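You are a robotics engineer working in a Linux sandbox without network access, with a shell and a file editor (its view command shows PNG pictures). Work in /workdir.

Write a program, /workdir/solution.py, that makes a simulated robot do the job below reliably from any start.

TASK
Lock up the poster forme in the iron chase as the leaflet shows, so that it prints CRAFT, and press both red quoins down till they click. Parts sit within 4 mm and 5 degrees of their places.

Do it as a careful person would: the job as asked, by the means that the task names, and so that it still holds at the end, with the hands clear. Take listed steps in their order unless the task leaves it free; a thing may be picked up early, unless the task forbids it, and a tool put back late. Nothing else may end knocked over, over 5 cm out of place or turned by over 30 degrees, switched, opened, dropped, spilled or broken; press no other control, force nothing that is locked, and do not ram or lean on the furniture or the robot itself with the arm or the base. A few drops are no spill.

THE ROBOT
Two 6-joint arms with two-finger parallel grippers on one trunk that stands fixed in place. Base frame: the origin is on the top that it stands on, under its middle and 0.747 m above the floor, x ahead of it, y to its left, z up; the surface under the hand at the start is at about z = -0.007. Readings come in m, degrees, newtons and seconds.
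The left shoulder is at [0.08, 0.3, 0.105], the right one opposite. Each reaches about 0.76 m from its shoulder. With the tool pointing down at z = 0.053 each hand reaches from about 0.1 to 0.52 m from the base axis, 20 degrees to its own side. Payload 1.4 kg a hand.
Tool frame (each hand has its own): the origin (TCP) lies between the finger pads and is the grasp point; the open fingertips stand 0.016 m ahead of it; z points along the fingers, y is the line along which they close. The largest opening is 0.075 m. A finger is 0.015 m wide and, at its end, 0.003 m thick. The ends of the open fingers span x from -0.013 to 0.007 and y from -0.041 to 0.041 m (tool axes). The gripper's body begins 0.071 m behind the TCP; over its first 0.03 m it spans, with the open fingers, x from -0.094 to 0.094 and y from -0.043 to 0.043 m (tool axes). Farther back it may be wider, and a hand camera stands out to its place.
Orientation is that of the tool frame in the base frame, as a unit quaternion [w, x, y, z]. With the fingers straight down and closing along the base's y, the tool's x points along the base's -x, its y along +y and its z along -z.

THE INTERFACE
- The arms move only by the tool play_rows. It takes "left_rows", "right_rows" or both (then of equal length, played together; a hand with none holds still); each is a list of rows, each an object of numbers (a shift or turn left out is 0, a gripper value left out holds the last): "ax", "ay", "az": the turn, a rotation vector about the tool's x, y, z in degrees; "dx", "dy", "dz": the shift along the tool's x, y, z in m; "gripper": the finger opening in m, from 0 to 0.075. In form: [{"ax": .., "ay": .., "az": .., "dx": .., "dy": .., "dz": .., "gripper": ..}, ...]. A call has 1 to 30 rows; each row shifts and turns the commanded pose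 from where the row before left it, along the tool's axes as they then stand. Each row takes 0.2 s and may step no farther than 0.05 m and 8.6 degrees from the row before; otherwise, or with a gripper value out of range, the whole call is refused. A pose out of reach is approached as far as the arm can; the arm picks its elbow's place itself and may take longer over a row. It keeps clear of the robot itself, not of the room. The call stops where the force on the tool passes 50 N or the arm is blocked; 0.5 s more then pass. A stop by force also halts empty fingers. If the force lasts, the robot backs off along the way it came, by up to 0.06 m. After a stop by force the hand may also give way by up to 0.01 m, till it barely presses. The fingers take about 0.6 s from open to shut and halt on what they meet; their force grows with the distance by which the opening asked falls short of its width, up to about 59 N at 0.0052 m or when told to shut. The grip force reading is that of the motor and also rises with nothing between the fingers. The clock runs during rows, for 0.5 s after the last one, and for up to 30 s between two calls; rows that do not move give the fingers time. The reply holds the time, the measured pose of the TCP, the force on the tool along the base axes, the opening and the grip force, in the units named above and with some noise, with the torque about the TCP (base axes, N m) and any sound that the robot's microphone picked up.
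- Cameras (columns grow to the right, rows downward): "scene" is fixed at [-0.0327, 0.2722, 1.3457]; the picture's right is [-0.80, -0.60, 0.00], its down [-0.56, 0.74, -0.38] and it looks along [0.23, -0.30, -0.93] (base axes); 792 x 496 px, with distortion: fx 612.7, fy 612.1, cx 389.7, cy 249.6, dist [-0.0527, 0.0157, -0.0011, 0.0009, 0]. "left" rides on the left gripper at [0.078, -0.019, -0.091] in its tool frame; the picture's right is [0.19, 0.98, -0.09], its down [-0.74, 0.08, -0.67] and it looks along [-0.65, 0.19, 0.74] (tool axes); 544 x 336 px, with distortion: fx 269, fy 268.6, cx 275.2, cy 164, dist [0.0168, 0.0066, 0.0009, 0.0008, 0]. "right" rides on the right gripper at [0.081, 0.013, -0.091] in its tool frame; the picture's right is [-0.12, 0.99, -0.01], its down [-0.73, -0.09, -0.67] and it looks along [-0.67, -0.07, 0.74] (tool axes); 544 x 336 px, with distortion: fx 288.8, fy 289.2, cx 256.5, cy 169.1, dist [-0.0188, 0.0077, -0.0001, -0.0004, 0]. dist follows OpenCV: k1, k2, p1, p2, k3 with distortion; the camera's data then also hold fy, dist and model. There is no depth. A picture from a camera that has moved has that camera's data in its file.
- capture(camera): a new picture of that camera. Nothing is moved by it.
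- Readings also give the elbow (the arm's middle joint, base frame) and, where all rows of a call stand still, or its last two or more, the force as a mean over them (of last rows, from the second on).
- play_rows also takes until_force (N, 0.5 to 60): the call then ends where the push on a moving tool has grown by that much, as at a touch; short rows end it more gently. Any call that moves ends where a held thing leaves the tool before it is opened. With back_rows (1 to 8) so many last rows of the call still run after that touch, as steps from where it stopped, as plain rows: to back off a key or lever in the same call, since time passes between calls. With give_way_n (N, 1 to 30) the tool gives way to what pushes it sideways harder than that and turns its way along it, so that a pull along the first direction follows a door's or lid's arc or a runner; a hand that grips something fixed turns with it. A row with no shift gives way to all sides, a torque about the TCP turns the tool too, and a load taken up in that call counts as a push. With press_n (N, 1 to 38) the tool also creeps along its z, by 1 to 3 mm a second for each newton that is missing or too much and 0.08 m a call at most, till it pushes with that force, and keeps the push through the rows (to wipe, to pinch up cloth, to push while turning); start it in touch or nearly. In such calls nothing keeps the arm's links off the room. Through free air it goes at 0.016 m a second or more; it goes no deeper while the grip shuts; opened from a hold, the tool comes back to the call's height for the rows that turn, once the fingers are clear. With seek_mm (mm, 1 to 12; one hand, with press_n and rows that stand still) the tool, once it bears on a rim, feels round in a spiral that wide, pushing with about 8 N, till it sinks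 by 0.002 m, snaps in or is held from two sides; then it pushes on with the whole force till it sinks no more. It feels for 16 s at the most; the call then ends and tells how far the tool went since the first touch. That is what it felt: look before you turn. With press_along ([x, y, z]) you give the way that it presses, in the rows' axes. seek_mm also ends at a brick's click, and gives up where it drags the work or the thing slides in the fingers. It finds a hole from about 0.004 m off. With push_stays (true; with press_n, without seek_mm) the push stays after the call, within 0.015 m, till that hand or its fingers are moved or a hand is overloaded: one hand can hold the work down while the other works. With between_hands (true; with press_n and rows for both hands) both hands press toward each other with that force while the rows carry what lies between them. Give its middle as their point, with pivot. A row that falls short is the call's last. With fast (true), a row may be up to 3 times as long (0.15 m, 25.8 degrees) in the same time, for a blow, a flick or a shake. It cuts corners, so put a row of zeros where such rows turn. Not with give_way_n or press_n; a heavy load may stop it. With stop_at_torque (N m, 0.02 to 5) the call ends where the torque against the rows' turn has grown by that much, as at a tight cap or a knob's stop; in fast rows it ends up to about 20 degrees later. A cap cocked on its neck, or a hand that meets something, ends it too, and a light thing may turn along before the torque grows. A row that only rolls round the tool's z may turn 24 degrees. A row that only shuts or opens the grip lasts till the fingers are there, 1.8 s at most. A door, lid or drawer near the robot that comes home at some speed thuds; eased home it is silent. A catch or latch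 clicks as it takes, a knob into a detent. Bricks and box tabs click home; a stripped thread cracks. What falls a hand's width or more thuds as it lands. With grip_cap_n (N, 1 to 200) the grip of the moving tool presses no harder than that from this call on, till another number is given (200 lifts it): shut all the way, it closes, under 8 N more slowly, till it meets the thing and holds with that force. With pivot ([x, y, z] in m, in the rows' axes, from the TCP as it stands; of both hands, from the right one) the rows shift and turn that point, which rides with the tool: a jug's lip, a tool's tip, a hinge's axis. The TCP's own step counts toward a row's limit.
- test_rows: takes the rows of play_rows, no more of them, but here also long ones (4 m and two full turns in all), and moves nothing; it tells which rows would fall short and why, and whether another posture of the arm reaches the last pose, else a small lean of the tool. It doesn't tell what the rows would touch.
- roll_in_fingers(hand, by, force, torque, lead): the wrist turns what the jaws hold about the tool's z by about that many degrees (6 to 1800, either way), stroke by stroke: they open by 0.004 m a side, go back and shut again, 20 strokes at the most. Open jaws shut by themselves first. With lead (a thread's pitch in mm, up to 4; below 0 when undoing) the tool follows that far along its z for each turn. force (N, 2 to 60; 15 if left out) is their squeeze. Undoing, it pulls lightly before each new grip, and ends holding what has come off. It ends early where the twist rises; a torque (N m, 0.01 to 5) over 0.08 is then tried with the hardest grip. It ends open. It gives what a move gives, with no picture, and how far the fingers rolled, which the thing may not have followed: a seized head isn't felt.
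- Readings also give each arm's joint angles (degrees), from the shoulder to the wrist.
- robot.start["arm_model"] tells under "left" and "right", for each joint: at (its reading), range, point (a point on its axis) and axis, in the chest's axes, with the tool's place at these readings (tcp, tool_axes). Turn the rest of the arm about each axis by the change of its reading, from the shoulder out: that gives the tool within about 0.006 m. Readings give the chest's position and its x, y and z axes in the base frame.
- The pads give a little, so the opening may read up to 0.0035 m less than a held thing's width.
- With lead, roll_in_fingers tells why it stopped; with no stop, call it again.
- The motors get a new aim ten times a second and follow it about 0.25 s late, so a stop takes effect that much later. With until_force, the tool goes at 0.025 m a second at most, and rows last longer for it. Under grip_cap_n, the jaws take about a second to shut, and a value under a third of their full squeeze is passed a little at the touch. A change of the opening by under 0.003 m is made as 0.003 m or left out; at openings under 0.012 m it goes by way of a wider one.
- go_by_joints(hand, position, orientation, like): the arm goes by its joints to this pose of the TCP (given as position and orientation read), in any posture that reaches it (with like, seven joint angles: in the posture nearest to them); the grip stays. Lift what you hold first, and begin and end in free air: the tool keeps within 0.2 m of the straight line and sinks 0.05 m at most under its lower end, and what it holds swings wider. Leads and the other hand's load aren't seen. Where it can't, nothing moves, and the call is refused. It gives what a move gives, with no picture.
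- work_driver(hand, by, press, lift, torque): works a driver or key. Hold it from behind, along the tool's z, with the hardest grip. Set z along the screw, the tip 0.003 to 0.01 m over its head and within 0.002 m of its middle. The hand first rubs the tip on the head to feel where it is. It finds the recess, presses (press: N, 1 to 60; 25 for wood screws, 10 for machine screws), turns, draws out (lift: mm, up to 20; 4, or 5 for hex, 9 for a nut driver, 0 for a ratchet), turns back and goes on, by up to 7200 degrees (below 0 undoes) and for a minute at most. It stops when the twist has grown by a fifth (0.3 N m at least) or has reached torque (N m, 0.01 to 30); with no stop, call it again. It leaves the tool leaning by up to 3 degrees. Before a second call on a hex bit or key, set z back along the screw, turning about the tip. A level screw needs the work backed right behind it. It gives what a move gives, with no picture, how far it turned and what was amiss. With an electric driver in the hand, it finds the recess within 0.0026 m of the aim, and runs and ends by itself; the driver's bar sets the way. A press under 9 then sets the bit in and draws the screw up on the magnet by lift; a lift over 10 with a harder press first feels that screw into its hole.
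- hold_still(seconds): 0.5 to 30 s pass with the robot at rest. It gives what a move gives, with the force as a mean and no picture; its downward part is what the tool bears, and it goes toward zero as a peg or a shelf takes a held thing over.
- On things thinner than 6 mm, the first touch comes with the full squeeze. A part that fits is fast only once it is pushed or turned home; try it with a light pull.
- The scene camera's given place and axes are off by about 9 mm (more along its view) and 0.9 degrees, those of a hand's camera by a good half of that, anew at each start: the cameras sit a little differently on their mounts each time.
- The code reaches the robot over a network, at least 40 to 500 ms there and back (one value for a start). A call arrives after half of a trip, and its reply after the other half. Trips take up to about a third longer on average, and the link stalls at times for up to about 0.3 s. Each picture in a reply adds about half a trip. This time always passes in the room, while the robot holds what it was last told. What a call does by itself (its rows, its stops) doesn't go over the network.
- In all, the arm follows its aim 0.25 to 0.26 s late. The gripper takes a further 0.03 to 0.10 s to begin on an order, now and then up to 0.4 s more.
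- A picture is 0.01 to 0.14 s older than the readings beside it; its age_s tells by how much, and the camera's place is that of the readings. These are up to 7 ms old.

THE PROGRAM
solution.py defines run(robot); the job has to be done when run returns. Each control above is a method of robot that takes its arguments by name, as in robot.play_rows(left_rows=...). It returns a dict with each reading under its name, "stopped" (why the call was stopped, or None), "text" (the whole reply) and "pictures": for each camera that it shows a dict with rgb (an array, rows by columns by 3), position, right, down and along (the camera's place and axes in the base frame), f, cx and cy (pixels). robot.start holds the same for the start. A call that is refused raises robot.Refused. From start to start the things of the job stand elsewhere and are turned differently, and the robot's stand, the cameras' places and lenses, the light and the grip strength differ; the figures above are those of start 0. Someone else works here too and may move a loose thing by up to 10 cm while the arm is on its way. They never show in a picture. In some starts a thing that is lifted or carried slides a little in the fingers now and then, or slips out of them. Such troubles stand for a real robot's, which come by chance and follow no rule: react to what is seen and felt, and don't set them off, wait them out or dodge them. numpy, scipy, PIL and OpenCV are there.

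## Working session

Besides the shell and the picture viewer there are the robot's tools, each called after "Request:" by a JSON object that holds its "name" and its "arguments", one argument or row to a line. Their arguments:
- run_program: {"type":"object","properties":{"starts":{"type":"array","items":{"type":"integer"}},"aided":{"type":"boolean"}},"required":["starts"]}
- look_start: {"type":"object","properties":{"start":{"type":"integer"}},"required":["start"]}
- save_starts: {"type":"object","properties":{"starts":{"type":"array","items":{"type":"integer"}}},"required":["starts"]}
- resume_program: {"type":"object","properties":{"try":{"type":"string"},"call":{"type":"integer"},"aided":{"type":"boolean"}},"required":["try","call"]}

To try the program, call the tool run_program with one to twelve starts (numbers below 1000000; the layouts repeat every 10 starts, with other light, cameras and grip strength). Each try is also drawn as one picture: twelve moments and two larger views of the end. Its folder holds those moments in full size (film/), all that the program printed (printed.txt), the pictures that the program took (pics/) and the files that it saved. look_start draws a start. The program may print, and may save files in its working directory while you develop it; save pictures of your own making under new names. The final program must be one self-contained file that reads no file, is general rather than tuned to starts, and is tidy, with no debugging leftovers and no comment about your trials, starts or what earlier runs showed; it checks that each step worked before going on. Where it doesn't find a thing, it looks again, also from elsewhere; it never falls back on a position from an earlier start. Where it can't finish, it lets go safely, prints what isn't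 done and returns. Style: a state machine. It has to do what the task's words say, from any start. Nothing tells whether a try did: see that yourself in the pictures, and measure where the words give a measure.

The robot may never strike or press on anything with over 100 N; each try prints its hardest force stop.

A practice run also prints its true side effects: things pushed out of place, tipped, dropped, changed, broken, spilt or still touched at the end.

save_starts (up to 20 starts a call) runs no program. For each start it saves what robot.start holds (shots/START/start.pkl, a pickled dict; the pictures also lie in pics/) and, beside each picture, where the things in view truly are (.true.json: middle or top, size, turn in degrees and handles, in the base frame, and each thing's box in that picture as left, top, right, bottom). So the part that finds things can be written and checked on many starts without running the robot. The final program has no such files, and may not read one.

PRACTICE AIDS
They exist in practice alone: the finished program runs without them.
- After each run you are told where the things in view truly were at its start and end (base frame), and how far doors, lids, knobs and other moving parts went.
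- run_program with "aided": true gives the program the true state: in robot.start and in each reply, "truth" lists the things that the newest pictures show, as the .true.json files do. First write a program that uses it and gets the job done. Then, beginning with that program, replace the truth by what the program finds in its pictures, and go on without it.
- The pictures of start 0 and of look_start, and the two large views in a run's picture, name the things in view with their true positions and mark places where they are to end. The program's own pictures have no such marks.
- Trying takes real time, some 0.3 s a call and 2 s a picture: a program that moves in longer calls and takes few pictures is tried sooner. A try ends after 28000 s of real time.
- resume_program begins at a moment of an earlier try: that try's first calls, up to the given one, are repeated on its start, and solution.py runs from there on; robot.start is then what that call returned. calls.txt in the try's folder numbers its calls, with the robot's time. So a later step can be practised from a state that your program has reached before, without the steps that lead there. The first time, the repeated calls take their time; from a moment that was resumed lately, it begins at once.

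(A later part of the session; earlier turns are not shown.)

```bash
cd /workdir && cat src/e_*.py src/f_*.py
```

```text
# ------------------------------------------------------------------ planning

def both_sides(balls):
    return np.array([(x, side * y, z, radius) for x, y, z, radius in balls for side in (1, -1)]) * MM


# Balls (x, y, z, radius) in tool axes; those of the fingers ride outward with the opening.
FINGER_BALLS = both_sides([(3, 1.3, 14, 1.5), (-7.5, 1.3, 14, 1.5), (-11, 1.6, 9.5, 1.8), (3, 2, 5, 2), (-14.5, 2, 5, 2),
                           (-18, 2.5, 0, 2.5), (-23, 3, -6, 3), (2, 3.5, -13, 3.5), (-28, 3.5, -13, 3.5),
                           (-2, 8, -35, 8), (-38, 8, -35, 8), (-5, 12, -58, 14), (-50, 12, -58, 14)])
HAND_BALLS = both_sides([(-3, 45, -75, 16), (-70, 20, -85, 25), (-14, 20, -85, 22), (-46, 0, -129, 30),
                         (72, 12, -110, 24), (36, 3, -125, 18), (-44, 0, -170, 33)])
# The balls that the robot itself keeps off its own body, roughly.
GUARD_BALLS = both_sides([(0, 42, 12, 13), (-3, 59, -61, 16), (-76, 46, -42, 26), (-70, 20, -80, 25),
                          (69, 15, -117, 19), (36, 3, -128, 18)])
MOTOR_BALLS = np.array([(52, 0, -50, 37), (0, 0, 0, 40)]) * MM
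PARK = np.radians([-30, -35, 100, 74, 90, 0])
LEVELS = np.array([.02, .03, .045, .06, .09, .12, .15, .21, TALLEST])
TIP_TO_TOOL = shift(1.6 * MM, 0, -15.3 * MM)
DETOURS = np.radians([[15, 0, 0, 0, 0, 0], [0, -22, 28, -6, 0, 0], [0, -10, 0, 0, 0, 0],
                      [0, 0, 0, 12, 0, 0], [0, 0, 0, 0, 8, 0], [0, 0, 0, 0, 0, 40]])
HOVER, RELEASE = 45 * MM, 4 * MM
Grasp = namedtuple('Grasp', 'hand approach hold width gape cost')


def centres(frames, balls):
    return np.swapaxes(frames[..., :3, :3] @ balls[:, :3].T, -1, -2) + frames[..., None, :3, 3]


def to_segment(points, a, b):
    along = np.subtract(b, a)
    t = np.clip(((points - a) * along).sum(-1) / (along * along).sum(-1), 0, 1)
    return np.linalg.norm(points - a - t[..., None] * along, axis=-1)


def shortfall(gap, wanted):
    return np.maximum(1 - gap / wanted, 0) ** 2


def body_gap(hand, q):
    """The gap between the hand and its own column and upper arm, the mast and the parked arm."""
    L = links(hand, q)
    points = np.concatenate([centres(L[..., 6, :, :], GUARD_BALLS), centres(L[..., 3, :, :], MOTOR_BALLS)], -2)
    upper = centres(L[..., 1, :, :], np.array([(.019, 0, 0), (.01, 0, .264), (0, .035, 0), (0, -.035, 0)]))
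    parked = np.vstack([SHOULDER[OTHER[hand]] * (1, 1, 0), links(OTHER[hand], PARK)[[1, 2, 3, 6], :3, 3]])
    gaps = [*(to_segment(points, a, b) - 0.085 for a, b in zip(parked, parked[1:])),
            to_segment(points, SHOULDER[hand] * (1, 1, 0), SHOULDER[hand] * (1, 1, 0.8)) - 0.045,
            to_segment(points, upper[..., 0:1, :], upper[..., 1:2, :]) - 0.042,
            to_segment(points, upper[..., 2:3, :], upper[..., 3:4, :]) - 0.036,
            to_segment(points, (-.011, 0, 0), (-.063, 0, 0.8)) - 0.026, to_segment(points, (0, 0, 0), (0, 0, .032)) - 0.044]
    return (np.min(gaps, 0) - np.r_[GUARD_BALLS[:, 3], MOTOR_BALLS[:, 3]]).min(-1)


class Planner:
    """Rates tool poses by reach and clearance, and finds grasps, free spots and paths."""

    def __init__(self, world):
        self.world, self.failures = world, []
        self.set_obstacles(np.zeros(GRID.shape[:2]))

    def set_obstacles(self, heights):
        for hand in SIDE:
            x, y, _ = np.moveaxis(apply(inv(self.world.stand(hand)), GRID), -1, 0)
            heights = np.where((x < 0.13) & (np.abs(y) < 0.44), np.minimum(heights, 0.02), heights)
        layers = [heights > below + MM for below in np.r_[0, LEVELS[:-1]]]
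        self.distances = np.dstack([(ndimage.distance_transform_edt(~layer) - ndimage.distance_transform_edt(layer))
                                    if layer.any() else np.full(layer.shape, 200) for layer in layers]).astype('f4') * CELL

    def obstacle_gap(self, points):
        beside, above = self.distances[cell_of(points)], np.float32(points[..., 2:] - LEVELS)
        outside = np.hypot(np.maximum(beside, 0), np.maximum(above, 0))
        return (outside + np.minimum(np.maximum(beside, above), 0)).min(-1)

    def thing_gap(self, points, ignore):
        world, gap = self.world, np.ones(points.shape[:-1])
        for body in world.lying():
            local = apply(inv(world.place_of(body)), points) / world.scale
            for low, high in body.shape.boxes if body not in ignore else ():
                out = np.maximum(low - local, local - high) * world.scale
                gap = np.minimum(gap, np.linalg.norm(np.maximum(out, 0), axis=-1) + np.minimum(out.max(-1), 0))
        return gap

    def strain(self, hand, poses, opening, ignore=(), load=None, room=4 * MM):
        """A cost for each tool pose: about 0 if easy, over 5 if tight, infinite if out of reach."""
        world, cost = self.world, np.full(poses.shape[:-2], np.inf)
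        true = inverse(hand, inv(world.stand(hand)) @ poses)
        read = true - world.joint_error(hand, true, 0)
        margin = np.minimum(np.minimum(true, read) - LIMITS[:, 0], LIMITS[:, 1] - np.maximum(true, read)).min(-1)
        able = margin > 2 * DEG
        poses, true, read = poses[able], true[able], read[able]
        fingers = FINGER_BALLS + np.sign(FINGER_BALLS) * (0, opening / 2, 0, 0)
        if load:
            fingers = np.vstack([fingers, np.pad(apply(load.pose, load.shape.points[::12] * world.scale), ((0, 0), (0, 1)))])
        tips, palm = centres(poses, fingers), centres(poses, HAND_BALLS)
        motors = centres(world.stand(hand) @ links(hand, true)[..., 3, :, :], MOTOR_BALLS)
        near = np.minimum(self.thing_gap(tips, ignore), self.obstacle_gap(tips) - 3 * MM) - fingers[:, 3]
        low = np.minimum(self.thing_gap(palm, ()), palm[..., 2]) - HAND_BALLS[:, 3]
        far = self.obstacle_gap(np.concatenate([palm, motors], -2)) - np.r_[HAND_BALLS[:, 3], MOTOR_BALLS[:, 3]]
        own = np.minimum(body_gap(hand, read), body_gap(hand, true) + 8 * MM)
        cost[able] = (2 * shortfall(margin[able], 12 * DEG) + 8 * shortfall(near.min(-1), room)
                      + 10 * shortfall(low.min(-1), 10 * MM) + 4 * shortfall(far.min(-1), 25 * MM)
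                      + 4 * shortfall(own, 18 * MM))
        return cost

    def visit(self, hand, poses, opening, ignore=()):
        """The cost of coming down to each pose from above."""
        return np.maximum(self.strain(hand, poses, opening, ignore),
                          self.strain(hand, shift(z=HOVER) @ poses, opening, ignore))

    def grasps(self, body):
        """The ways to take a lying body: tool poses in its frame, before and after the fingers close."""
        size = body.shape.size * self.world.scale
        deep = {'strip': 9, 'quoin': 8}.get(body.kind.split()[-1], 14)
        styles = [(deep, 18, 0), (deep, 10, 2.5), (deep / 2, 14, 5)]
        for across in (axis for axis in range(2) if size[axis] < 0.06):
            offsets = (0,) if size[1 - across] < 0.08 else (0, -0.15, 0.15, -0.3, 0.3)
            ways = itertools.product((1, -1), range(-32, 33, 8), (0, -12, 12), offsets, styles)
            for sign, pitch, roll, offset, (bite, gape, cost) in ways:
                upright = frame(rz((90 * across + 90 * sign) * DEG) @ DOWN, (0, 0, size[2]))
                tip = upright @ shift(offset * size[1 - across], 0, (bite - abs(pitch) * 0.05) * MM)
                hold = tip @ frame(ry(pitch * DEG)) @ TIP_TO_TOOL
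                approach = tip @ frame(rx(roll * DEG) @ ry(pitch * DEG)) @ TIP_TO_TOOL
                cost += (pitch / 20) ** 2 + (offset / 0.17) ** 2 + (2.5 + 60 * size[across]) * bool(roll)
                yield Grasp(None, approach, hold, size[across], size[across] + gape * MM, cost)

    def pokes(self, start, end, height, extra=0.0):
        """The ways to bring shut fingers from one frame to the next. With a height, they push a face that high along x."""
        for turn, askew, lean, pitch in itertools.product((90, -90), (0, -20, 20, -45, 45), (0, -10, 10), range(-32, 33, 8)):
            tool = frame(ry((lean - 10 * bool(height)) * DEG) @ rz((turn + askew) * DEG) @ DOWN @ ry(pitch * DEG)) @ TIP_TO_TOOL
            (x, _, z), radius = centres(tool, FINGER_BALLS).T, FINGER_BALLS[:, 3]
            tool = shift(-(x + radius)[z < height].max() if height else 0, 0, -(z - radius).min()) @ tool
            cost = (askew / 18) ** 2 + (lean / 10) ** 2 + (pitch / (20 if height else 8)) ** 2
            yield Grasp(None, start @ tool, end @ tool, 0, 0, cost + extra)

    def lookouts(self, spot, aside):
        """The tool poses from which a hand's camera sees the spot, clear of the fingers or `aside` of their load."""
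        ways = itertools.product(SIDE, range(0, 360, 15), range(0, 49, 12), (0.23, 0.28), {-aside, aside})
        for hand, yaw, pitch, distance, x in ways:
            R, mount = rz(yaw * DEG) @ DOWN @ ry(pitch * DEG), self.world.mount[hand].pose
            pose = frame(R, spot - R @ apply(mount, np.array([x, -0.2, 1]) * distance))
            yield Grasp(hand, pose, pose, 0, 0, ((pitch - 24) / 24) ** 2 + 30 * (0.28 - distance))

    def ill_luck(self, hand, poses):
        """A cost for poses like those in which something has gone wrong."""
        return sum(5.0 * (np.linalg.norm(poses[:, :2, 3] - pose[:2, 3], axis=1) < 0.04)
                   * (np.linalg.norm(poses[:, :3, :3] - pose[:3, :3], axis=(1, 2)) < 0.45)
                   for failed, pose in self.failures if failed == hand)

    def rated(self, grasps, aim, ignore=(), wide=False):
        """The grasps, for either hand, whose tool pose aim(grasp) is in reach, with that cost added."""
        groups, rated = {}, []
        for grasp in grasps:
            for hand in [grasp.hand] if grasp.hand else SIDE:
                groups.setdefault((hand, grasp.gape if wide else grasp.width), []).append(grasp)
        for (hand, opening), some in groups.items():
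            poses = np.array([aim(grasp) for grasp in some])
            costs = self.visit(hand, poses, opening, ignore) + self.ill_luck(hand, poses)
            rated += [g._replace(hand=hand, cost=g.cost + c) for g, c in zip(some, costs) if c < 60]
        return sorted(rated, key=lambda grasp: grasp.cost)

    def free_spots(self, body):
        """Poses in which the body could lie on the table with room all round."""
        x, y, yaw = np.mgrid[0.13:0.47:0.025, -0.55:0.56:0.025, 0:2 * np.pi:np.pi / 8].reshape(3, -1)
        spots = frame(rz(yaw), np.c_[x, y, 0 * x])
        half = body.shape.size * self.world.scale / 2
        outline = np.array(list(itertools.product(np.linspace(-1, 1, 3 + int(half[0] / 0.012)), (-1, 0, 1), [0.1]))) * half
        points = centres(spots, outline)
        gap = np.minimum(self.thing_gap(points, [body]), self.obstacle_gap(points) - 8 * MM).min(-1)
        return spots[gap > 12 * MM], 2 * shortfall(gap[gap > 12 * MM], 30 * MM)

    def relays(self, body, start, firsts, seconds, goal):
        """For each first grasp, the best spot to set the body down for one of the second grasps."""
        spots, costs = self.free_spots(body)
        way = sum(np.linalg.norm(spots[:, :2, 3] - end[:2, 3], axis=1) for end in (start, goal))
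        keep = np.argsort(costs + 4 * way)[:2500]
        spots, costs = spots[keep], (costs + 4 * way)[keep]
        costs = costs + np.min([g.cost + self.visit(g.hand, spots @ g.hold, g.gape, [body]) for g in seconds], 0)
        spots, costs = spots[costs < 60], costs[costs < 60]
        for grasp in firsts if len(spots) else ():
            poses = spots @ grasp.hold
            total = grasp.cost + costs + self.visit(grasp.hand, poses, grasp.gape, [body]) + self.ill_luck(grasp.hand, poses)
            if total.min() < np.inf:
                yield grasp._replace(cost=total.min()), spots[total.argmin()]

    def paths(self, hand, start, goal, opening, load):
        """Ways between two tool poses, as lists of poses, the clearest first."""
        stand, random = self.world.stand(hand), np.random.default_rng(0)
        ends = inverse(hand, inv(stand) @ np.array([start, goal]))
        count = 3 + int(np.abs(ends[1] - ends[0]).max() / (15 * DEG))
        blend = np.array([np.interp(np.linspace(0, 3, 3 * count + 1), range(4), row) for row in np.eye(4)]).T
        straight = np.linspace(ends[0], ends[1], 4)
        for scatter, tries in ((0, 1), (1, 250)):
            knots = np.tile(straight, (tries, 1, 1))
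            size = scatter * random.uniform(0.2, 1, (tries, 1, 1))
            noise = random.normal(size=(tries, 1, 6)) + 0.6 * random.normal(size=(tries, 2, 6))
            knots[:, 1:3] += size * noise @ DETOURS
            heights = np.tile(np.linspace(start[2, 3], goal[2, 3], 4), (tries, 1))
            heights[:, 1:3] += size[:, 0] * random.uniform(0, 0.09, (tries, 1))
            poses = stand @ forward(hand, blend @ knots)
            if max(start[2, 3], goal[2, 3]) < 0.15:
                poses[..., 2, 3] = heights @ blend.T
            strain = np.minimum(self.strain(hand, poses, opening, (), load, 12 * MM), 200)
            remote = np.abs((blend @ knots)[:, :, None] - ends).max(-1) / (8 * DEG)
            excess = (strain - (np.clip(2 - remote, 0, 1) * strain[:, None, [0, -1]]).max(-1)).max(1)
            for k in np.argsort(excess + strain.mean(1) + size[:, 0, 0])[:6]:
                if excess[k] < (15 if scatter else 1):
                    yield poses[k, 1:]


# ---------------------------------------------------------------------- arms

class Setback(Exception):
    """A step did not go as planned."""


class Arm:
    """One arm, moved to true poses over the table in spite of its errors and its friction."""

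    def __init__(self, robot, hand, world, planner):
        self.robot, self.hand, self.world, self.planner = robot, hand, world, planner
        self.joints, self.sway = joint_reading(robot.start, hand), np.zeros(6)
        self.lag = np.outer((-1, 1), np.radians([.25, .5, .55, .33, .33, .33]))
        self.clicks, self.goal = 0, np.eye(4)
        self.absorb(robot.start)
        self.anchor()

    @property
    def pose(self):
        return self.world.tool(self.hand, self.joints, self.sway)

    @property
    def load(self):
        return next(iter(self.world.on(self.hand)), None)

    def absorb(self, reply):
        joints = inverse(self.hand, tool_reading(reply, self.hand))
        self.sway = np.clip(self.sway + (joints - self.joints) / (0.3 * DEG), -1, 1)
        self.joints, self.opening, self.force = joints, reply[self.hand + '_opening'], reply[self.hand + '_wrist_force']
        self.clicks += any(sound in reply.get('heard', '') for sound in ('click', 'snap'))

    def anchor(self):
        """Commands the pose that the arm is in, which ends any push and makes the command known again."""
        self.command = forward(self.hand, self.joints)
        x, y, z, w = Rotation.from_matrix(self.command[:3, :3]).as_quat().tolist()
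        with contextlib.suppress(self.robot.Refused):
            self.absorb(self.robot.go_by_joints(hand=self.hand, position=self.command[:3, 3].tolist(), orientation=[w, x, y, z],
                                                like=np.insert(np.degrees(self.joints), 2, 0).tolist()))

    def timed(self, postures, pace):
        """The commanded pose after each row on a way through these joint angles, easing in and out."""
        knots = np.vstack([inverse(self.hand, self.command), postures])
        poses = forward(self.hand, knots)
        steps = np.array([step_of(T) for T in inv(poses[:-1]) @ poses[1:]])
        lengths = np.max([np.linalg.norm(steps[:, 3:], axis=1) / pace, np.linalg.norm(steps[:, :3], axis=1) / (6 * DEG),
                          np.abs(np.diff(knots, axis=0)).max(1) / (6 * DEG)], 0)
        marks = np.r_[0, np.cumsum(lengths + 1e-6)]
        count = int(np.ceil(marks[-1])) + (2 if marks[-1] > 1 else 0)
        speeds = np.minimum(np.minimum(np.arange(1, count + 1) * 0.5, np.arange(count, 0, -1) ** 2 * 0.13), 1)
        times = np.cumsum(speeds) / speeds.sum() * marks[-1]
        return forward(self.hand, np.array([np.interp(times, marks, column) for column in knots.T]).T)

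    def rows(self, poses, opening=None):
        steps = [step_of(inv(a) @ b) / np.repeat([DEG, 1], 3) for a, b in zip([self.command, *poses], poses)]
        rows = [dict(zip(('ax', 'ay', 'az', 'dx', 'dy', 'dz'), step.tolist())) for step in steps]
        if opening is not None and not self.load:
            rows[0]['gripper'] = float(min(opening, 0.075))
        return rows

    def play(self, rows, **options):
        """Plays the rows, and tells whether the arm was let follow them to the end."""
        reply = self.robot.play_rows(**{self.hand + '_rows': rows}, **options)
        self.absorb(reply)
        followed = not (reply['stopped'] or options or 'out of reach' in reply['text'])
        if not followed:
            self.anchor()
        if reply['stopped'] and not options:
            raise Setback(f"the {self.hand} arm stopped: {reply['stopped']}")
        return followed

    def drive(self, postures, pace=0.035, opening=None):
        before, poses = self.joints, self.timed(postures, pace)
        for k in range(0, len(poses), 29):
            if not self.play(self.rows(poses[k:k + 29], opening) + [{}]):
                return
            self.command = poses[:k + 29][-1]
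        trail = postures[-1] - self.joints
        if np.abs(trail).max() > 2 * DEG:
            self.anchor()
        elif np.linalg.norm(self.force) < 3:
            sure = (np.abs(self.joints - before) > 0.15 * DEG) & (np.abs(self.sway) > 0.5)
            side = (self.sway > 0).astype(int)[sure]
            self.lag[side, sure] += 0.25 * np.clip(trail[sure] - self.lag[side, sure], -0.4 * DEG, 0.4 * DEG)

    def readings_for(self, poses):
        """The joint readings along a way through these true poses, and each joint's sense of motion."""
        true = inverse(self.hand, inv(self.world.stand(self.hand)) @ np.array([self.pose, *poses]))
        sway = np.array(list(itertools.accumulate(np.diff(true, axis=0) / (0.15 * DEG),
                                                  lambda a, b: np.clip(a + b, -1, 1), initial=self.sway)))
        return (true - self.world.joint_error(self.hand, true, sway))[1:], sway[1:]

    def commands_for(self, poses):
        joints, sway = self.readings_for(poses)
        return joints + self.lag.mean(0) + sway * np.diff(self.lag, axis=0) / 2

    def allows(self, way, then, opening):
        poses = self.timed(self.commands_for(way), 0.04)
        poses = [*poses[np.unique(np.linspace(0, len(poses) - 1, 30 - len(then)).round().astype(int))],
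                 *forward(self.hand, self.commands_for(then))]
        return 'short' not in self.robot.test_rows(**{self.hand + '_rows': self.rows(poses, opening)})['text']

    def way_to(self, goal, opening, then=()):
        """A clear way to the goal, from which the arm can go on through `then`; None if there is none."""
        ways = self.planner.paths(self.hand, self.pose, goal, max(opening or 0, self.opening), self.load)
        return next((way for way in itertools.islice(ways, 3 if then else 7) if self.allows(way, [goal, *then], opening)), None)

    def travel(self, goal, opening=None):
        self.goal, way = goal, self.way_to(goal, opening)
        if way is None:
            raise Setback(f'the {self.hand} arm has no clear way')
        self.drive(self.commands_for(way), 0.025 if self.load else 0.035, opening)
        if self.miss(goal) > 20 * MM:
            raise Setback(f'the {self.hand} arm did not get there')

    def miss(self, goal):
        step = step_of(inv(goal) @ self.pose)
        return np.hypot(np.linalg.norm(step[3:]), 0.06 * np.linalg.norm(step[:3]))

    def slide(self, goal, pace=0.01, within=np.inf):
        """Goes straight to the goal, then corrects until the tool is `within` reach of it."""
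        start, self.goal = self.pose, goal
        step = step_of(inv(start) @ goal)
        self.drive(self.commands_for([start @ motion(step * t) for t in (0.05, 0.3, 0.6, 1)]), pace)
        for _ in range(5):
            if self.miss(goal) < within or np.linalg.norm(self.force) > 5:
                break
            aim = inverse(self.hand, self.command)
            fresh, error = self.commands_for([goal])[0], self.readings_for([goal])[0][0] - self.joints
            self.drive([np.where(error * (aim - self.joints) > 0, aim + error, fresh)], 0.002)
        if self.miss(goal) > within + 4 * MM:
            self.anchor()
            raise Setback(f'the {self.hand} hand is held up')

    def lift(self, height=HOVER):
        self.slide(shift(z=height) @ self.pose, 0.012)

    def grip(self, opening):
        self.play([{'gripper': float(min(opening, 0.075))}, {}, {}])

    def look(self):
        data = self.robot.capture(camera=self.hand)['pictures'][self.hand]
        joints = inverse(self.hand, camera_reading(data) @ inv(self.world.given_mount[self.hand]))
        view = View(self.hand, joints, self.sway, self.opening, Picture(data, self.world.gains[self.hand]))
        self.world.attend(view)
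        return view
```

```bash
cd /workdir && cat src/g_*.py
```

```text
# ------------------------------------------------------------------- the job

Place = namedtuple('Place', 'name kind u v yaw')
Loss = namedtuple('Loss', 'kind spot looks')
# The forme in the leaflet's order: millimetres from the middle of the chase, v toward its head.
# Type prints mirrored, so CRAFT is set from right to left.
FORME = [Place('head strip', 'long strip', -19.1, 57.5, 0),
         *(Place('letter ' + k, k, u, 23.5, 0) for k, u in zip('TFARC', (-85.4, -56.9, -24, 12.3, 45.2))),
         Place('arrow', 'arrow', -19.1, -14.6, 0),
         Place('foot strip', 'long strip', -19.1, -35.8, 0), Place('side strip', 'short strip', 70.2, 10.9, 90),
         Place('side quoin', 'short quoin', 89.7, 10.4, 90), Place('foot quoin', 'long quoin', -18.7, -55.5, 0)]
QUOINS = FORME[-2:]
SWEEP = np.radians([[-100, -25, 92, 74, 62, 105], [-72, -5, 74, 74, 62, 105], [-45, -25, 92, 74, 62, 105],
                    [-20, -5, 74, 74, 62, 105], [5, -25, 92, 74, 62, 105], [25, -5, 74, 74, 62, 105],
                    [42, -25, 100, 74, 70, 105], [70, 0, 70, 74, 120, -105], [40, -35, 105, 74, 112, -105],
                    [-5, -5, 76, 74, 118, -105], [-45, -35, 105, 74, 112, -105]])
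State = enum.Enum('State', 'WAKE SURVEY CHOOSE SEARCH PICK RELAY SET SNUG PRESS CHECK RECOVER UNLOAD LEAVE DONE')
# How often a state may be entered for one place of the forme.
PATIENCE = {State.SURVEY: 4, State.CHOOSE: 40, State.SEARCH: 12, State.PICK: 10, State.PRESS: 4, State.CHECK: 4, State.RECOVER: 12}


class Job:
    """The state machine. Each state is the method of its name, which returns the next state."""

    def __init__(self, robot):
        self.robot, self.world = robot, World(robot.start)
        self.planner = Planner(self.world)
        self.arms = {hand: Arm(robot, hand, self.world, self.planner) for hand in SIDE}
        self.arm = self.place = self.part = self.grasp = self.spot = self.end = self.lost = None
        self.tries, self.clicked, self.confirmed = Counter(), set(), set()

    def run(self):
        state = State.WAKE
        after_setback = {State.WAKE: State.SURVEY, State.SURVEY: State.SURVEY, State.UNLOAD: State.LEAVE, State.LEAVE: State.DONE}
        while state != State.DONE:
            try:
                state = getattr(self, state.name.lower())()
            except (Setback, self.robot.Refused) as trouble:
                print(f'{state.name}: {trouble}')
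                state = after_setback.get(state, State.RECOVER)
            self.tries[state, self.place] += 1
            if self.tries[state, self.place] > PATIENCE.get(state, np.inf):
                state = State.UNLOAD

    # What is where

    @property
    def chase(self):
        return self.world.all('chase')[0]

    @property
    def load(self):
        return self.arm and self.arm.load

    def seat(self, place):
        return frame(rz(place.yaw * DEG), np.array([place.u * MM, place.v * MM, FLOOR]) * self.world.scale)

    def offset(self, body, place):
        """How far a part in the chase is from a place: (shift, turn)."""
        turn = wrap(yaw_of(body.pose) - place.yaw * DEG, np.pi if place.kind in PLAIN else 2 * np.pi)
        return body.pose[:3, 3] - self.seat(place)[:3, 3], turn

    def occupant(self, place):
        for body in self.world.all(place.kind):
            if isinstance(body.parent, Body):
                away, turn = self.offset(body, place)
                if np.linalg.norm(away) < 16 * MM and abs(turn) < 15 * DEG:
                    return body
        return None

    def slack(self, place):
        """How far the part at this place has yet to be pushed, and which way: (distance, heading)."""
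        away, turn = self.offset(self.occupant(place), place)
        headings = np.radians([place.yaw, place.yaw + 180] if place in QUOINS else [180, 90])
        distance, heading = max((-away @ rz(heading)[:, 0], heading) for heading in headings)
        return max(distance, abs(turn) * 0.04), heading

    def loose_place(self):
        """The outermost place whose part is not up to its neighbours. Inner parts are given more leeway."""
        filled = list(itertools.takewhile(self.occupant, FORME))
        for place in reversed(filled):
            leeway = (1.2 if place is filled[-1] and place not in QUOINS else 2.5) + 0.5 * self.tries[State.SNUG, place]
            locked = place in self.clicked or self.clicked and place not in QUOINS
            if not locked and self.slack(place)[0] > leeway * MM and self.tries[State.SNUG, place] < 7:
                return place
        return None

    def berth(self, seat, hold, beside, ahead):
        """The tool pose that sets a part down near its seat, with these gaps beside the fingers and across them."""
        across = np.abs((seat @ hold)[:2, 1]).round()
        u, v = across * beside + (1 - across) * ahead
        return self.chase.pose @ (shift(z=3.5 * MM) if self.place in QUOINS else shift(u, -v)) @ seat @ hold

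    # Moving and looking

    def park(self):
        if self.arm:
            self.arm.travel(self.world.tool(self.arm.hand, PARK, 0))
            self.arm = None

    def use(self, hand):
        if self.arm is not self.arms[hand]:
            self.park()
        self.arm = self.arms[hand]
        return self.arm

    def reaches(self, grasp, pose):
        around = [shift(x * MM, y * MM, -2 * MM) @ pose for x, y in oblong(7, 7)]
        return self.use(grasp.hand).way_to(shift(z=HOVER) @ pose, grasp.gape, around) is not None

    def first_in_reach(self, options, aim, ignore=()):
        rated = [option for option in self.planner.rated(options, aim, ignore) if not self.load or option.hand == self.arm.hand]
        for option in sorted(varied(rated, 2), key=lambda option: option.cost + 0.7 * (self.arms[option.hand] is not self.arm))[:14]:
            if self.reaches(option, aim(option)):
                return option
        raise Setback('neither hand reaches there')

    def overlook(self, spot):
        """Takes a picture of the spot from well above it, each time from a new side."""
        lookout = self.first_in_reach(self.planner.lookouts(spot, 0.5 * bool(self.load)), lambda option: option.hold)
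        self.use(lookout.hand).travel(lookout.hold, 0)
        self.planner.failures.append((lookout.hand, lookout.hold))
        return self.arm.look()

    def observe(self, subject, view=None):
        """Measures the part in hand, the subject and what else a picture shows well."""
        world, view = self.world, view or self.arm.look()
        world.doubt(subject, 1.5 * MM, 1.5 * MM / subject.shape.size.max())
        if self.load:
            world.doubt(self.load, 0.5 * MM, 0.01)
        matches = {body: world.measure(view, body, 12 * MM) for body in dict.fromkeys([self.load or subject, subject])}
        if not matches[subject] and subject is not self.load:
            self.lose(subject)
        for body in world.things:
            if body not in matches and body.kind not in SPARE_LETTERS and world.expect(view, body)[0].pose[2, 3] < 0.35:
                matches[body] = world.measure(view, body, 6 * MM * (body.parent is not None))
        return matches

    def lose(self, body):
        self.lost = Loss(body.kind, (self.arm.pose if body.parent in SIDE else self.world.place_of(body))[:3, 3] * (1, 1, 0), 0)
        if body.kind != 'chase':
            self.world.things.remove(body)
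        raise Setback(f'the {body.kind} is not where it was')

    def let_go(self, parent):
        arm, part = self.arm, self.load
        pose = (inv(parent.pose) if parent else np.eye(4)) @ arm.pose @ part.pose
        self.world.put(part, parent, flat(pose, FLOOR * self.world.scale if parent else 0), 2 * MM, 0.03)
        arm.grip(self.grasp.width + RELEASE)
        arm.lift()

    def see_settled(self, part):
        """Checks by sight that a part that has just been moved lies flat in the chase."""
        if not self.observe(self.chase).get(part) and not self.observe(self.chase, self.overlook(self.chase.pose[:3, 3])).get(part):
            self.lose(part)

    # States

    def wake(self):
        """Draws both hands back and up, and finds how their cameras sit."""
        for hand, arm in self.arms.items():
            near = frame(DOWN, SHOULDER[hand] + (0.24, 0, 0.04))
            arm.drive([np.minimum(inverse(hand, near), np.radians([180, 180, 180, 75, 180, 180])), PARK * (0, 1, 1, 1, 1, 1), SWEEP[4]])
            views = []
            for opening in (0.075, 0.05, 0.025, 0):
                arm.grip(opening)
                views.append(arm.look())
            self.world.fit_hand(views)
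            arm.drive([PARK])
        return State.SURVEY

    def survey(self):
        """Sweeps both cameras over the table, a little differently each time, and maps it."""
        self.park()
        count, views = sum(n for (state, _), n in self.tries.items() if state == State.SURVEY), []
        for arm in self.arms.values():
            for posture in SWEEP + np.radians([(7, 0, -9)[count % 3], 0, 0, 0, 0, 0]):
                arm.drive([posture], opening=0)
                views.append(arm.look())
            arm.drive([PARK])
        if not map_table(self.world, views):
            return State.SURVEY
        self.planner.set_obstacles(carve(self.world, views))
        return State.CHOOSE

    def choose(self):
        """Goes through the leaflet and takes up the first thing that is not done."""
        if self.load:
            return self.plan_delivery()
        for state, self.place in [(State.SNUG, self.loose_place()),
                                  (State.PICK, next((place for place in FORME if not self.occupant(place)), None)),
                                  (State.PRESS, next((place for place in QUOINS if place not in self.clicked), None))]:
            if self.place:
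                return self.plan_fetch() if state == State.PICK else state
        return State.CHECK

    def routes(self, part, start, firsts, direct=True):
        """Ways to bring a part to its place, if need be by way of a spot on the table: (grasp, part, spot, end)."""
        planner, routes, aims = self.planner, [], []
        for turn in (0, np.pi)[:1 + (part.kind in PLAIN)]:
            def aim(grasp, seat=self.seat(self.place) @ frame(rz(turn))):
                return shift(z=2 * MM) @ self.berth(seat, grasp.hold, 8 * MM, 3 * MM)
            routes += [(grasp, part, None, aim(grasp)) for grasp in varied(planner.rated(firsts, aim, [part])) if direct]
            aims.append(aim)
        if min((route[0].cost for route in routes), default=np.inf) > min((g.cost for g in firsts), default=np.inf) + 4:
            seconds = varied([grasp for aim in aims for grasp in planner.rated(planner.grasps(part), aim, [part])])
            relays = planner.relays(part, start, varied(firsts), seconds, self.chase.pose) if seconds else ()
            routes += [(grasp._replace(cost=grasp.cost + 2), part, spot, spot @ grasp.hold) for grasp, spot in relays]
        return sorted(routes, key=lambda route: route[0].cost)

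    def plan_fetch(self):
        """Chooses a part for the place, first of all one that lies astray in the chase, and a route for it."""
        world, taken, routes = self.world, [self.occupant(place) for place in FORME], []
        parts = [body for body in world.all(self.place.kind) if body not in taken]
        if not parts:
            return State.SURVEY
        for part in [body for body in parts if not gap_to(world, self.chase, world.place_of(body)[:3, 3])] or parts:
            start = world.place_of(part)
            routes += self.routes(part, start, self.planner.rated(self.planner.grasps(part), lambda g: start @ g.approach, [part], True))
        for self.grasp, self.part, self.spot, self.end in sorted(routes, key=lambda route: route[0].cost)[:25]:
            if self.reaches(self.grasp, world.place_of(self.part) @ self.grasp.approach) and self.reaches(self.grasp, self.end):
                return State.PICK
        raise Setback(f'no way to fetch the {self.place.name}')

    def plan_delivery(self):
        """Finds a way on for the part in hand. If it would not go in twice, it is laid down to be taken anew."""
        held = self.grasp._replace(hold=inv(self.load.pose), cost=0)
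        for self.grasp, self.part, self.spot, self.end in self.routes(self.load, self.arm.pose, [held], self.tries[State.SET, self.place] < 3):
            if self.reaches(self.grasp, self.end):
                return State.SET if self.spot is None else State.RELAY
            self.planner.failures.append((self.arm.hand, self.end))
        raise Setback(f'no way on with the {self.place.name}')

    def search(self):
        """Looks for a lost thing from three sides round where it was, and then all over the table."""
        world, (kind, spot, looks) = self.world, self.lost
        self.lost = Loss(kind, spot, looks + 1) if looks < 2 else None
        view, count = self.overlook(spot), len(world.all(kind))
        world.doubt(self.chase, 2 * MM, 0.01)
        chase_seen = world.measure(view, self.chase, 10 * MM) or follow_chase(world, [view])
        if kind != 'chase':
            for body in world.lying():
                if body.kind not in SPARE_LETTERS and body is not self.chase:
                    world.measure(view, body, 10 * MM)
            discover(world, [view])
            if len(world.all(kind)) == count:
                find_fallen(world, view, kind, spot)
        if chase_seen if kind == 'chase' else len(world.all(kind)) > count:
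            self.lost = None
            return State.CHOOSE
        return State.SEARCH if self.lost else State.CHOOSE if self.load else State.SURVEY

    def pick(self):
        """Closes in on the part, looking twice, grips it and lifts it."""
        world, part, grasp, arm = self.world, self.part, self.grasp, self.use(self.grasp.hand)
        arm.travel(shift(z=HOVER) @ world.place_of(part) @ grasp.approach, grasp.gape)
        view = arm.look()
        self.observe(part, view)
        if part.kind not in PLAIN and not reads_true(world, view, part):
            self.lose(part)
        arm.slide(shift(z=20 * MM) @ world.place_of(part) @ grasp.approach, within=3 * MM)
        self.observe(part)
        arm.slide(world.place_of(part) @ grasp.approach, 0.006, 1.5 * MM)
        pose = inv(arm.pose) @ world.place_of(part)
        arm.grip(0)
        if not -4.5 * MM < arm.opening - grasp.width < 2.5 * MM:
            arm.grip(grasp.gape)
            raise Setback(f'the fingers did not close on the {part.kind}')
        world.put(part, arm.hand, squared(pose, part.shape.size[2] * world.scale), 1.5 * MM, 0.01)
        self.tries[State.SET, self.place] = self.tries[State.SNUG, self.place] = 0
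        arm.lift()
        return State.SET if self.spot is None else State.RELAY

    def relay(self):
        """Lays the part on a free spot, from where it can be taken in another way."""
        arm = self.arm
        arm.travel(shift(z=HOVER) @ self.spot @ inv(self.part.pose))
        self.observe(self.part)
        arm.slide(self.spot @ inv(self.part.pose), 0.006, 2 * MM)
        self.let_go(None)
        self.observe(self.part)
        return State.CHOOSE

    def set(self):
        """Lowers the part into the chase with room all round, and slides it up to its neighbours."""
        arm, part, seat, heard = self.arm, self.part, self.seat(self.place), self.arm.clicks
        if (self.end @ part.pose)[:3, 0] @ (self.chase.pose @ seat)[:3, 0] < 0:
            seat = seat @ frame(rz(np.pi))

        def aim(height, beside=11 * MM, ahead=5 * MM):
            return shift(z=height) @ self.berth(seat, inv(part.pose), beside, ahead)

        above = 17 * MM if self.place in QUOINS else TYPE_HIGH
        arm.travel(aim(HOVER))
        self.observe(self.chase)
        arm.slide(aim(above), within=2 * MM)
        if not self.observe(self.chase)[part]:
            self.world.doubt(part, 6 * MM, 0.2)
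            raise Setback(f'the {part.kind} has shifted in the fingers')
        arm.slide(aim(above - 2 * MM), within=1 * MM)
        arm.slide(aim(2 * MM), 0.005, 2 * MM)
        if self.place not in QUOINS:
            self.observe(self.chase)
            arm.slide(aim(0.5 * MM, 7.5 * MM, 0), 0.003, 1 * MM)
        self.let_go(self.chase)
        if self.place in QUOINS:
            part.pose = shift(z=1 * MM) @ part.pose
            self.clicked.update([self.place] * (arm.clicks > heard))
        self.see_settled(part)
        return State.CHOOSE

    def snug(self):
        """Pushes the part up to its place with shut fingers, low down where there is room for them."""
        world, part, heading = self.world, self.occupant(self.place), frame(rz(self.slack(self.place)[1]))
        length, _, height = np.abs(inv(heading) @ self.seat(self.place))[:3, :3] @ part.shape.size * world.scale
        now, due = (apply(inv(heading), pose[:3, 3]) for pose in (part.pose, self.seat(self.place)))
        options, beyond = [], 1.5 * MM * (self.place not in QUOINS)
        for behind, level, cost in [(4.5 * MM, 6 * MM, 0), (2 * MM, 8 * MM, 0), (4.5 * MM, (height + 12 * MM) / 2 - MM, 3)]:
            start, end = (heading @ shift(x - length / 2, now[1], due[2] + level) for x in (now[0] - behind, due[0] + beyond))
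            options += self.planner.pokes(start, end, height - level + 2 * MM, cost)
        poke = self.first_in_reach(options, lambda option: self.chase.pose @ option.approach)
        if poke.cost > 25:
            raise Setback(f'no room to push the {self.place.name}')
        arm = self.use(poke.hand)
        arm.travel(shift(z=30 * MM) @ self.chase.pose @ poke.approach, 0)
        self.observe(self.chase)
        if self.slack(self.place)[0] < 1.2 * MM:
            return State.CHOOSE
        arm.slide(shift(z=20 * MM) @ self.chase.pose @ poke.approach, within=1.5 * MM)
        arm.slide(self.chase.pose @ poke.approach, 0.005, 1.5 * MM)
        for body in world.on(self.chase):
            world.doubt(body, 0.7 * MM, 0.01)
        world.put(part, self.chase, heading @ shift(due[0] - now[0]) @ inv(heading) @ part.pose, 2 * MM, 0.04)
        arm.slide(self.chase.pose @ poke.hold, 0.003, 1.5 * MM)
        arm.slide(shift(*(self.chase.pose @ heading)[:3, :3] @ (-4 * MM, 0, 2 * MM)) @ arm.pose)
        arm.lift()
        self.see_settled(part)
        return State.CHOOSE

    def press(self):
        """Presses a quoin down with shut fingers, harder and harder, until it clicks."""
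        quoin = self.occupant(self.place)
        top = flat(quoin.pose, (FLOOR + quoin.shape.size[2]) * self.world.scale) @ frame(rz(np.pi / 2))
        poke = self.first_in_reach(self.planner.pokes(shift(z=5 * MM) @ top, top, 0), lambda option: self.chase.pose @ option.approach)
        arm = self.use(poke.hand)
        arm.travel(shift(z=25 * MM) @ self.chase.pose @ poke.approach, 0)
        self.observe(self.chase)
        if self.loose_place():
            return State.CHOOSE
        heard = arm.clicks
        arm.slide(self.chase.pose @ poke.approach, 0.005, 1 * MM)
        for force, count in ((8, 8), (16, 8), (26, 8), (38, 12), (38, 30)):
            if arm.clicks == heard:
                arm.play([{}] * count, press_n=force, press_along=(-arm.pose[2, :3]).tolist())
        self.clicked.update([self.place] * (arm.clicks > heard))
        arm.lift()
        if self.place not in self.clicked:
            raise Setback(f'the {self.place.name} did not click')
        self.world.put(quoin, self.chase, flat(quoin.pose, FLOOR * self.world.scale), 1.5 * MM, 0.02)
        return State.CHOOSE

    def check(self):
        """Looks at the forme from above, until every part has been seen in its place."""
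        matches = self.observe(self.chase, self.overlook(self.chase.pose[:3, 3]))
        for place in FORME:
            part = self.occupant(place)
            if matches.get(part):
                away, turn = self.offset(part, place)
                self.confirmed.update([place] * bool(np.linalg.norm(away) < 4 * MM and abs(turn) < 5 * DEG))
        return State.LEAVE if len(self.confirmed) == len(FORME) else State.CHECK

    def recover(self):
        """Brings the hand clear after a setback, and notes not to do it the same way again."""
        arm = self.arm
        if arm:
            if not self.lost:
                self.planner.failures.append((arm.hand, arm.goal))
            if arm.load and arm.opening < self.grasp.width - 5 * MM:
                self.lose(arm.load)
            if arm.pose[2, 3] < 0.06:
                arm.lift()
        return State.SEARCH if self.lost else State.CHOOSE

    def unload(self):
        """Sets down what is still in hand, where the job can't be finished."""
        arm = self.arm
        if self.load:
            down = dict(zip(('dx', 'dy', 'dz'), (-arm.pose[2, :3] * arm.pose[2, 3] / 30).tolist()))
            arm.play([down] * 30, until_force=6)
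            self.let_go(None)
        return State.LEAVE

    def leave(self):
        undone = [f'the {place.name} is not ' + ('checked' if self.occupant(place) else 'set') for place in FORME if place not in self.confirmed]
        undone += [f'the {place.name} has not clicked' for place in QUOINS if place not in self.clicked]
        print('Not done: ' + ', '.join(undone) if undone else 'The forme is locked up.')
        self.park()
        return State.DONE


def squared(pose, height):
    """The pose in tool axes that a part takes when the pads close on it."""
    across = pose[:3, np.argmax(np.abs(pose[1, :3]))]
    R = motion(np.r_[np.cross(across * np.sign(across[1]), (0, 1, 0)), 0, 0, 0])[:3, :3] @ pose[:3, :3]
    return frame(R, apply(pose, (0, 0, height / 2)) * (1, 0, 1)) @ shift(z=-height / 2)


def varied(grasps, count=3):
    """The best few grasps for each hand and each way round."""
    groups = {}
    for grasp in sorted(grasps, key=lambda g: g.cost):
        groups.setdefault((grasp.hand, *grasp.hold[:3, 1].round()), []).append(grasp)
    return [grasp for group in groups.values() for grasp in group[:count]]


def run(robot):
    Job(robot).run()
```

```bash
cd /workdir && cat src/z_dev.py lg.sh t11.py dv.py; cat sh.py
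```

```text
# ================================================================= DEV ONLY
import pickle, io, time, traceback, os
LOG = []; CALLS = [0]; JOB = []; SNAPS = []; TRUTH = {}; NOW = [0]
def L(*a): LOG.append(f'[{CALLS[0]} {NOW[0]:.0f}s] ' + ' '.join(str(x) for x in a))
def mm(v): return '(' + ' '.join(f'{x*1000:.1f}' for x in v) + ')'
def dg(v): return '<' + ' '.join(f'{x/DEG:.1f}' for x in np.atleast_1d(v)) + '>'
class Pk(pickle.Pickler):
    def persistent_id(self, o):
        if isinstance(o, type) and globals().get(o.__name__) is o and o.__name__ in ('World', 'Body', 'Grasp', 'Place', 'Job', 'Arm', 'Planner', 'State', 'Loss'): return o.__name__
        if isinstance(o, Shape): return 'S' + [k for k in SHAPES if SHAPES[k] is o][0]
        if isinstance(o, Spy): return 'robot'
        if isinstance(o, np.ndarray) and o.size > 80000: return 'big'
def dumps(o):
    b = io.BytesIO(); Pk(b).dump(o); return b.getvalue()
class Spy:
    def __init__(s, r): s.r = r; s.start = r.start; s.Refused = r.Refused; s.last = None; s.rec = []
    def __getattr__(s, n):
        def f(**k):
            CALLS[0] += 1
            try: r = getattr(s.r, n)(**k)
            except s.Refused as e: L('REFUSED', n, e); raise
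            NOW[0] = r.get('time', NOW[0])
            if n == 'capture':
                s.last = r
                for t in r.get('truth', []): TRUTH[t['name']] = [u for u in r['truth'] if u['name'] == t['name']]
            r2 = {a: b for a, b in r.items() if a not in ('pictures', 'truth')}
            s.rec.append((CALLS[0], n, k, r2))
            extra = {a: b for a, b in r2.items() if a not in s.start and a not in ('stopped', 'text') and 'joints allow' not in a and 'mean force' not in a}
            if r.get('stopped') or (extra and n != 'test_rows' and n != 'capture') or (n == 'test_rows' and 'short' in r['text']): L('  !', n, r.get('stopped'), extra)
            if 'press_n' in k or 'until_force' in k:
                h = 'left' if 'left_rows' in k else 'right'; L('  press', k.get('press_n'), mm(r[h + '_position']), r[h + '_wrist_force'])
            return r
        return f
def wrap_method(cls, name, after=None, before=None):
    old = getattr(cls, name)
    def new(self, *a, **k):
        b = before(self, *a, **k) if before else None
        r = old(self, *a, **k)
        if after: after(self, r, b, *a, **k)
        return r
    setattr(cls, name, new)
def a_look(arm, view, b):
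    d = dict(arm.robot.last['pictures'][arm.hand]); d['rgb'] = cv2.imencode('.png', d['rgb'])[1].tobytes()
    SNAPS.append(dict(call=CALLS[0], job=dumps(JOB[0]), view=tuple(view[:4]), data=d, truth=arm.robot.last.get('truth')))
    L(f'  look #{len(SNAPS)-1}', arm.hand, mm(arm.pose[:3, 3]), dg(arm.joints))
wrap_method(Arm, 'look', a_look)
def a_measure(w, m, b, view, body, *a, **k):
    if JOB[0].arm and w.in_sight(view, body) >= 0.2:
        s = step_of(inv(b) @ w.expect(view, body)[0].pose)
        L('     ', body.kind, 'held' if body.parent in SIDE else 'in' if body.parent else '', f'sup {m.support:.2f} n {m.count} mis {m.misfit:.2f} res {m.residue:.2f} d {mm(s[3:])} {dg(s[:3])}' if m else f'NONE sight {w.in_sight(view, body):.2f}')
wrap_method(World, 'measure', a_measure, lambda w, view, body, *a, **k: w.expect(view, body)[0].pose)
def a_slide(arm, r, b, goal, pace=0, within=np.inf, *a, **k):
    L(f'  slide n={CALLS[0]-b} miss {arm.miss(goal)*1000:.1f}/{within*1000:.1f}', mm(arm.pose[:3, 3] - goal[:3, 3]), 'z', mm(goal[2:3, 3]), 'F', arm.force)
wrap_method(Arm, 'slide', a_slide, lambda *a, **k: CALLS[0])
wrap_method(Arm, 'travel', lambda arm, r, b, goal, *a, **k: L('  travel', arm.hand, mm(goal[:3, 3]), 'err', mm(arm.pose[:3, 3] - goal[:3, 3])))
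wrap_method(Arm, 'grip', lambda arm, r, b, o: L('  grip', mm([o, arm.opening])))
HEIGHTS = []
wrap_method(Planner, 'set_obstacles', lambda p, r, b, h: HEIGHTS.append((len(SNAPS), h.astype('f2'))))
def true_offset(job, place):
    ch = TRUTH.get('iron chase')
    key = {'arrow': 'arrow', 'long strip': 'long furn', 'short strip': 'short furn', 'long quoin': 'long wedge', 'short quoin': 'short wedge'}.get(place.kind, f' {place.kind.lower()} letter')
    ts = [t for n in TRUTH if key in n for t in TRUTH[n]]
    if not ch or not ts: return ''
    C = frame(rz(ch[0]['yaw'] * DEG), ch[0]['centre'])
    d = [(apply(inv(C), t['centre'])[:2] - job.seat(place)[:2, 3], t) for t in ts]
    e, t = min(d, key=lambda x: np.linalg.norm(x[0]))
    return f"true {mm(e)} {wrap(t['yaw']-ch[0]['yaw'],90):.0f} z{(t['foot_top_z'][0]-ch[0]['foot_top_z'][0])*1000:.0f} t{t['tilt']}"
def status(job, places):
    return '; '.join(f'{p.name} {mm(job.offset(job.occupant(p), p)[0])}{dg(job.offset(job.occupant(p), p)[1])} {true_offset(job, p)}' for p in places if p and job.occupant(p))
for _s in State:
    if _s != State.DONE:
        def _b(job, n=_s.name):
            if n != 'CHOOSE': L(n, job.place.name if job.place else '', f'cpu {time.process_time():.0f}')
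            if n == 'PICK': L('  grasp', job.grasp.hand, f'w {job.grasp.width*1000:.1f} cost {job.grasp.cost:.1f} tilt {180-tilt_of(job.grasp.approach)/DEG:.0f}', 'at', mm(job.world.place_of(job.part)[:3, 3]), 'relay ' + mm(job.spot[:2, 3]) if job.spot is not None else '')
        def _a(job, r, b, n=_s.name):
            if n in ('SET', 'SNUG', 'PRESS'): L('  =>', status(job, [job.place]))
            if n in ('SURVEY', 'SEARCH'): L('  => scale', round(job.world.scale, 4), [(b.kind, mm(b.pose[:2, 3])) for b in job.world.on(None)])
        wrap_method(Job, _s.name.lower(), _a, _b)
_print = print
def print(*a): L('PRINT', *a); _print(f'[{CALLS[0]}]', *a)
def run(robot):
    spy = Spy(robot); job = Job(spy); JOB.append(job)
    try: job.run()
    except Exception: L(traceback.format_exc()); print(traceback.format_exc()[-250:])
    finally:
        L('END', status(job, FORME))
        _print(f'calls {CALLS[0]} looks {len(SNAPS)} t {NOW[0]:.0f} cpu {time.process_time():.0f} scale {job.world.scale:.3f} clicked {len(job.clicked)}')
        open('log.txt', 'w').write('\n'.join(LOG) + '\n')
        pickle.dump(dict(snaps=SNAPS, heights=HEIGHTS, rec=spy.rec), open('snaps.pkl', 'wb'))
#!/bin/bash
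# lg.sh 15_10 [from] [to] [v]  : log without the measure lines unless v
d=$(printf "runs/%03d_start%s" ${1%_*} ${1#*_})
awk -F'[][ ]' -v a=${2:-0} -v b=${3:-99999} '$2>=a && $2<=b' $d/log.txt | if [ "$4" = v ]; then cat; elif [ "$4" = s ]; then grep -v "\]   [ slt]\|  grip"; else grep -v "\]       "; fi | cut -c1-${W:-170}
# survey replay from snaps (RUN_START) or old logs (START); -v lists identify calls
from dv import *
import t2,lib
def load(r):
    if '_' not in r: return t2.load(f'runs/007_start{r}/log.pkl')
    R=runof(r);W=snap(r,0)[0].world;V=[snap(r,k)[1] for k in range(30)]
    W.fit_hand(V[:4]);W.fit_hand(V[4:8])
    for v in V: v.picture.balance(W.gains[v.hand])
    return [(0,0,{'truth':s['truth'] or []}) for s in R['snaps'][:30]],W,V[8:]
if __name__=='__main__':
  old=lib.identify;ims=[]
  def ident(W,v,b):
    r,got=spy_locals(old,'refine',W,v,b)
    K={id(s):k for k,s in SHAPES.items()}
    print([i for i,x in enumerate(views) if x is v],(b.spot[:2]*1000).round(),f'{b.length*1000:.0f}x{b.width*1000:.0f}',b.whole,r and r[0],[f"{K[id(g['item'].shape)]} {g['ret'].support:.2f}/{g['ret'].misfit:.2f}/{g['ret'].residue:.2f}" for g in got if g['ret'] and len(g['rounds'])==1])
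    if r: ims.append(draw_refine([g for g in got if g['ret'] is r[1]][0],260))
    return r
  if '-v' in sys.argv: lib.identify=ident
  for r in sys.argv[1:]:
    if r=='-v': continue
    t0=time.time();log,W,views=load(r);ok=map_table(W,views);print(r,ok,round(time.time()-t0),end=' ');t2.compare(W,log);sys.stdout.flush()
  if ims: mont(ims,6)
from lib import *
import pickle,glob,time,sys
from mont import mont
np.set_printoptions(precision=3,suppress=True,linewidth=170)
def overlay(pic,items,s=1,gain=1,only=None):
    im=cv2.resize(np.clip(pic.rgb[...,::-1]*gain*110/pic.level,0,255).astype('u1'),None,fx=s,fy=s,interpolation=cv2.INTER_CUBIC)
    for k,it in enumerate(items[:only]):
        sk=Sketch(pic,[it]+items[:k]+items[k+1:],fine=2)
        for u in sk.edges()[1]:
            x,y=np.rint((u+.5)*s-.5).astype(int); im[y:y+1+(s>2),x:x+1+(s>2)]=(255,255,0) if k%2 else (255,0,255)
    return im
import lib,io
class Up(pickle.Unpickler):
    def persistent_load(s,p):
        if p in('robot','big'): return None
        if p[1:] in SHAPES and p[0]=='S': return SHAPES[p[1:]]
        return getattr(lib,p)
_R={}
def rundir(r):
    a,b=str(r).split('_');return f'/workdir/runs/{int(a):03d}_start{b}'
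def runof(r):
    if r not in _R: _R.clear();_R[r]=pickle.load(open(rundir(r)+'/snaps.pkl','rb'))
    return _R[r]
def snap(r,k,obst=False):
    R=runof(r);s=R['snaps'][k];J=Up(io.BytesIO(s['job'])).load();d=dict(s['data']);d['rgb']=cv2.imdecode(np.frombuffer(d['rgb'],'u1'),1)
    v=View(*s['view'],Picture(d,J.world.gains[s['view'][0]]));J.world.attend(v);J.truth=s['truth']
    if obst: J.planner.set_obstacles([h for n,h in R['heights'] if n<=k%len(R['snaps'])+1][-1].astype(float))
    return J,v
def show(r,ks,n=3,s=1,ov=True,out='v/a.png',crop=None):
    ims=[]
    for k in ks:
        J,v=snap(r,k);W=J.world
        im=overlay(v.picture,[W.expect(v,v.hand)[0]]+W.scenery(v) if ov else [],s)
        if crop: im=np.ascontiguousarray(im[crop[1]*s:crop[3]*s,crop[0]*s:crop[2]*s])
        cv2.putText(im,str(k),(3,14),0,.5,(0,255,0),1);ims.append(im)
    mont(ims,n,out)
def spy_locals(fn,name,*a,**k):
    got=[]
    def prof(fr,ev,arg):
        if ev=='return' and fr.f_code.co_name==name: got.append(dict(fr.f_locals,ret=arg))
    sys.setprofile(prof)
    try: r=fn(*a,**k)
    finally: sys.setprofile(None)
    return r,got
def draw_refine(g,size=420):
    p=g['picture'];sk=g['sketch'];lo=sk.low;s=max(1,min(5,int(size/sk.size.max())))
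    im=cv2.resize(np.clip(p.rgb[sk.crop][...,::-1]*110/p.level,0,255).astype('u1'),None,fx=s,fy=s,interpolation=cv2.INTER_CUBIC)
    if 'met' in g:
        for u,m,f,t in zip(p.project(apply(g['pose'],g['points'])),g['met'],g['found'],g['trust']):
            x,y=np.rint((u-lo+.5)*s-.5).astype(int);k=1+(t>.5)+(m==0);im[y:y+k,x:x+k]=(0,255,0) if m else (0,255,255) if f else (0,0,255)
    return im
from dv import *
# python3 sh.py 14_10 30,31,32 [cols] [scale] [overlay 0/1]
a=sys.argv
ks=[k for p in a[2].split(',') for k in (range(int(p.split('-')[0]),int(p.split('-')[1])+1) if '-' in p else [int(p)])]
show(a[1],ks,int(a[3]) if len(a)>3 else 3,int(a[4]) if len(a)>4 else 1,len(a)<6 or a[5]=='1',crop=eval(a[6]) if len(a)>6 else None)
```

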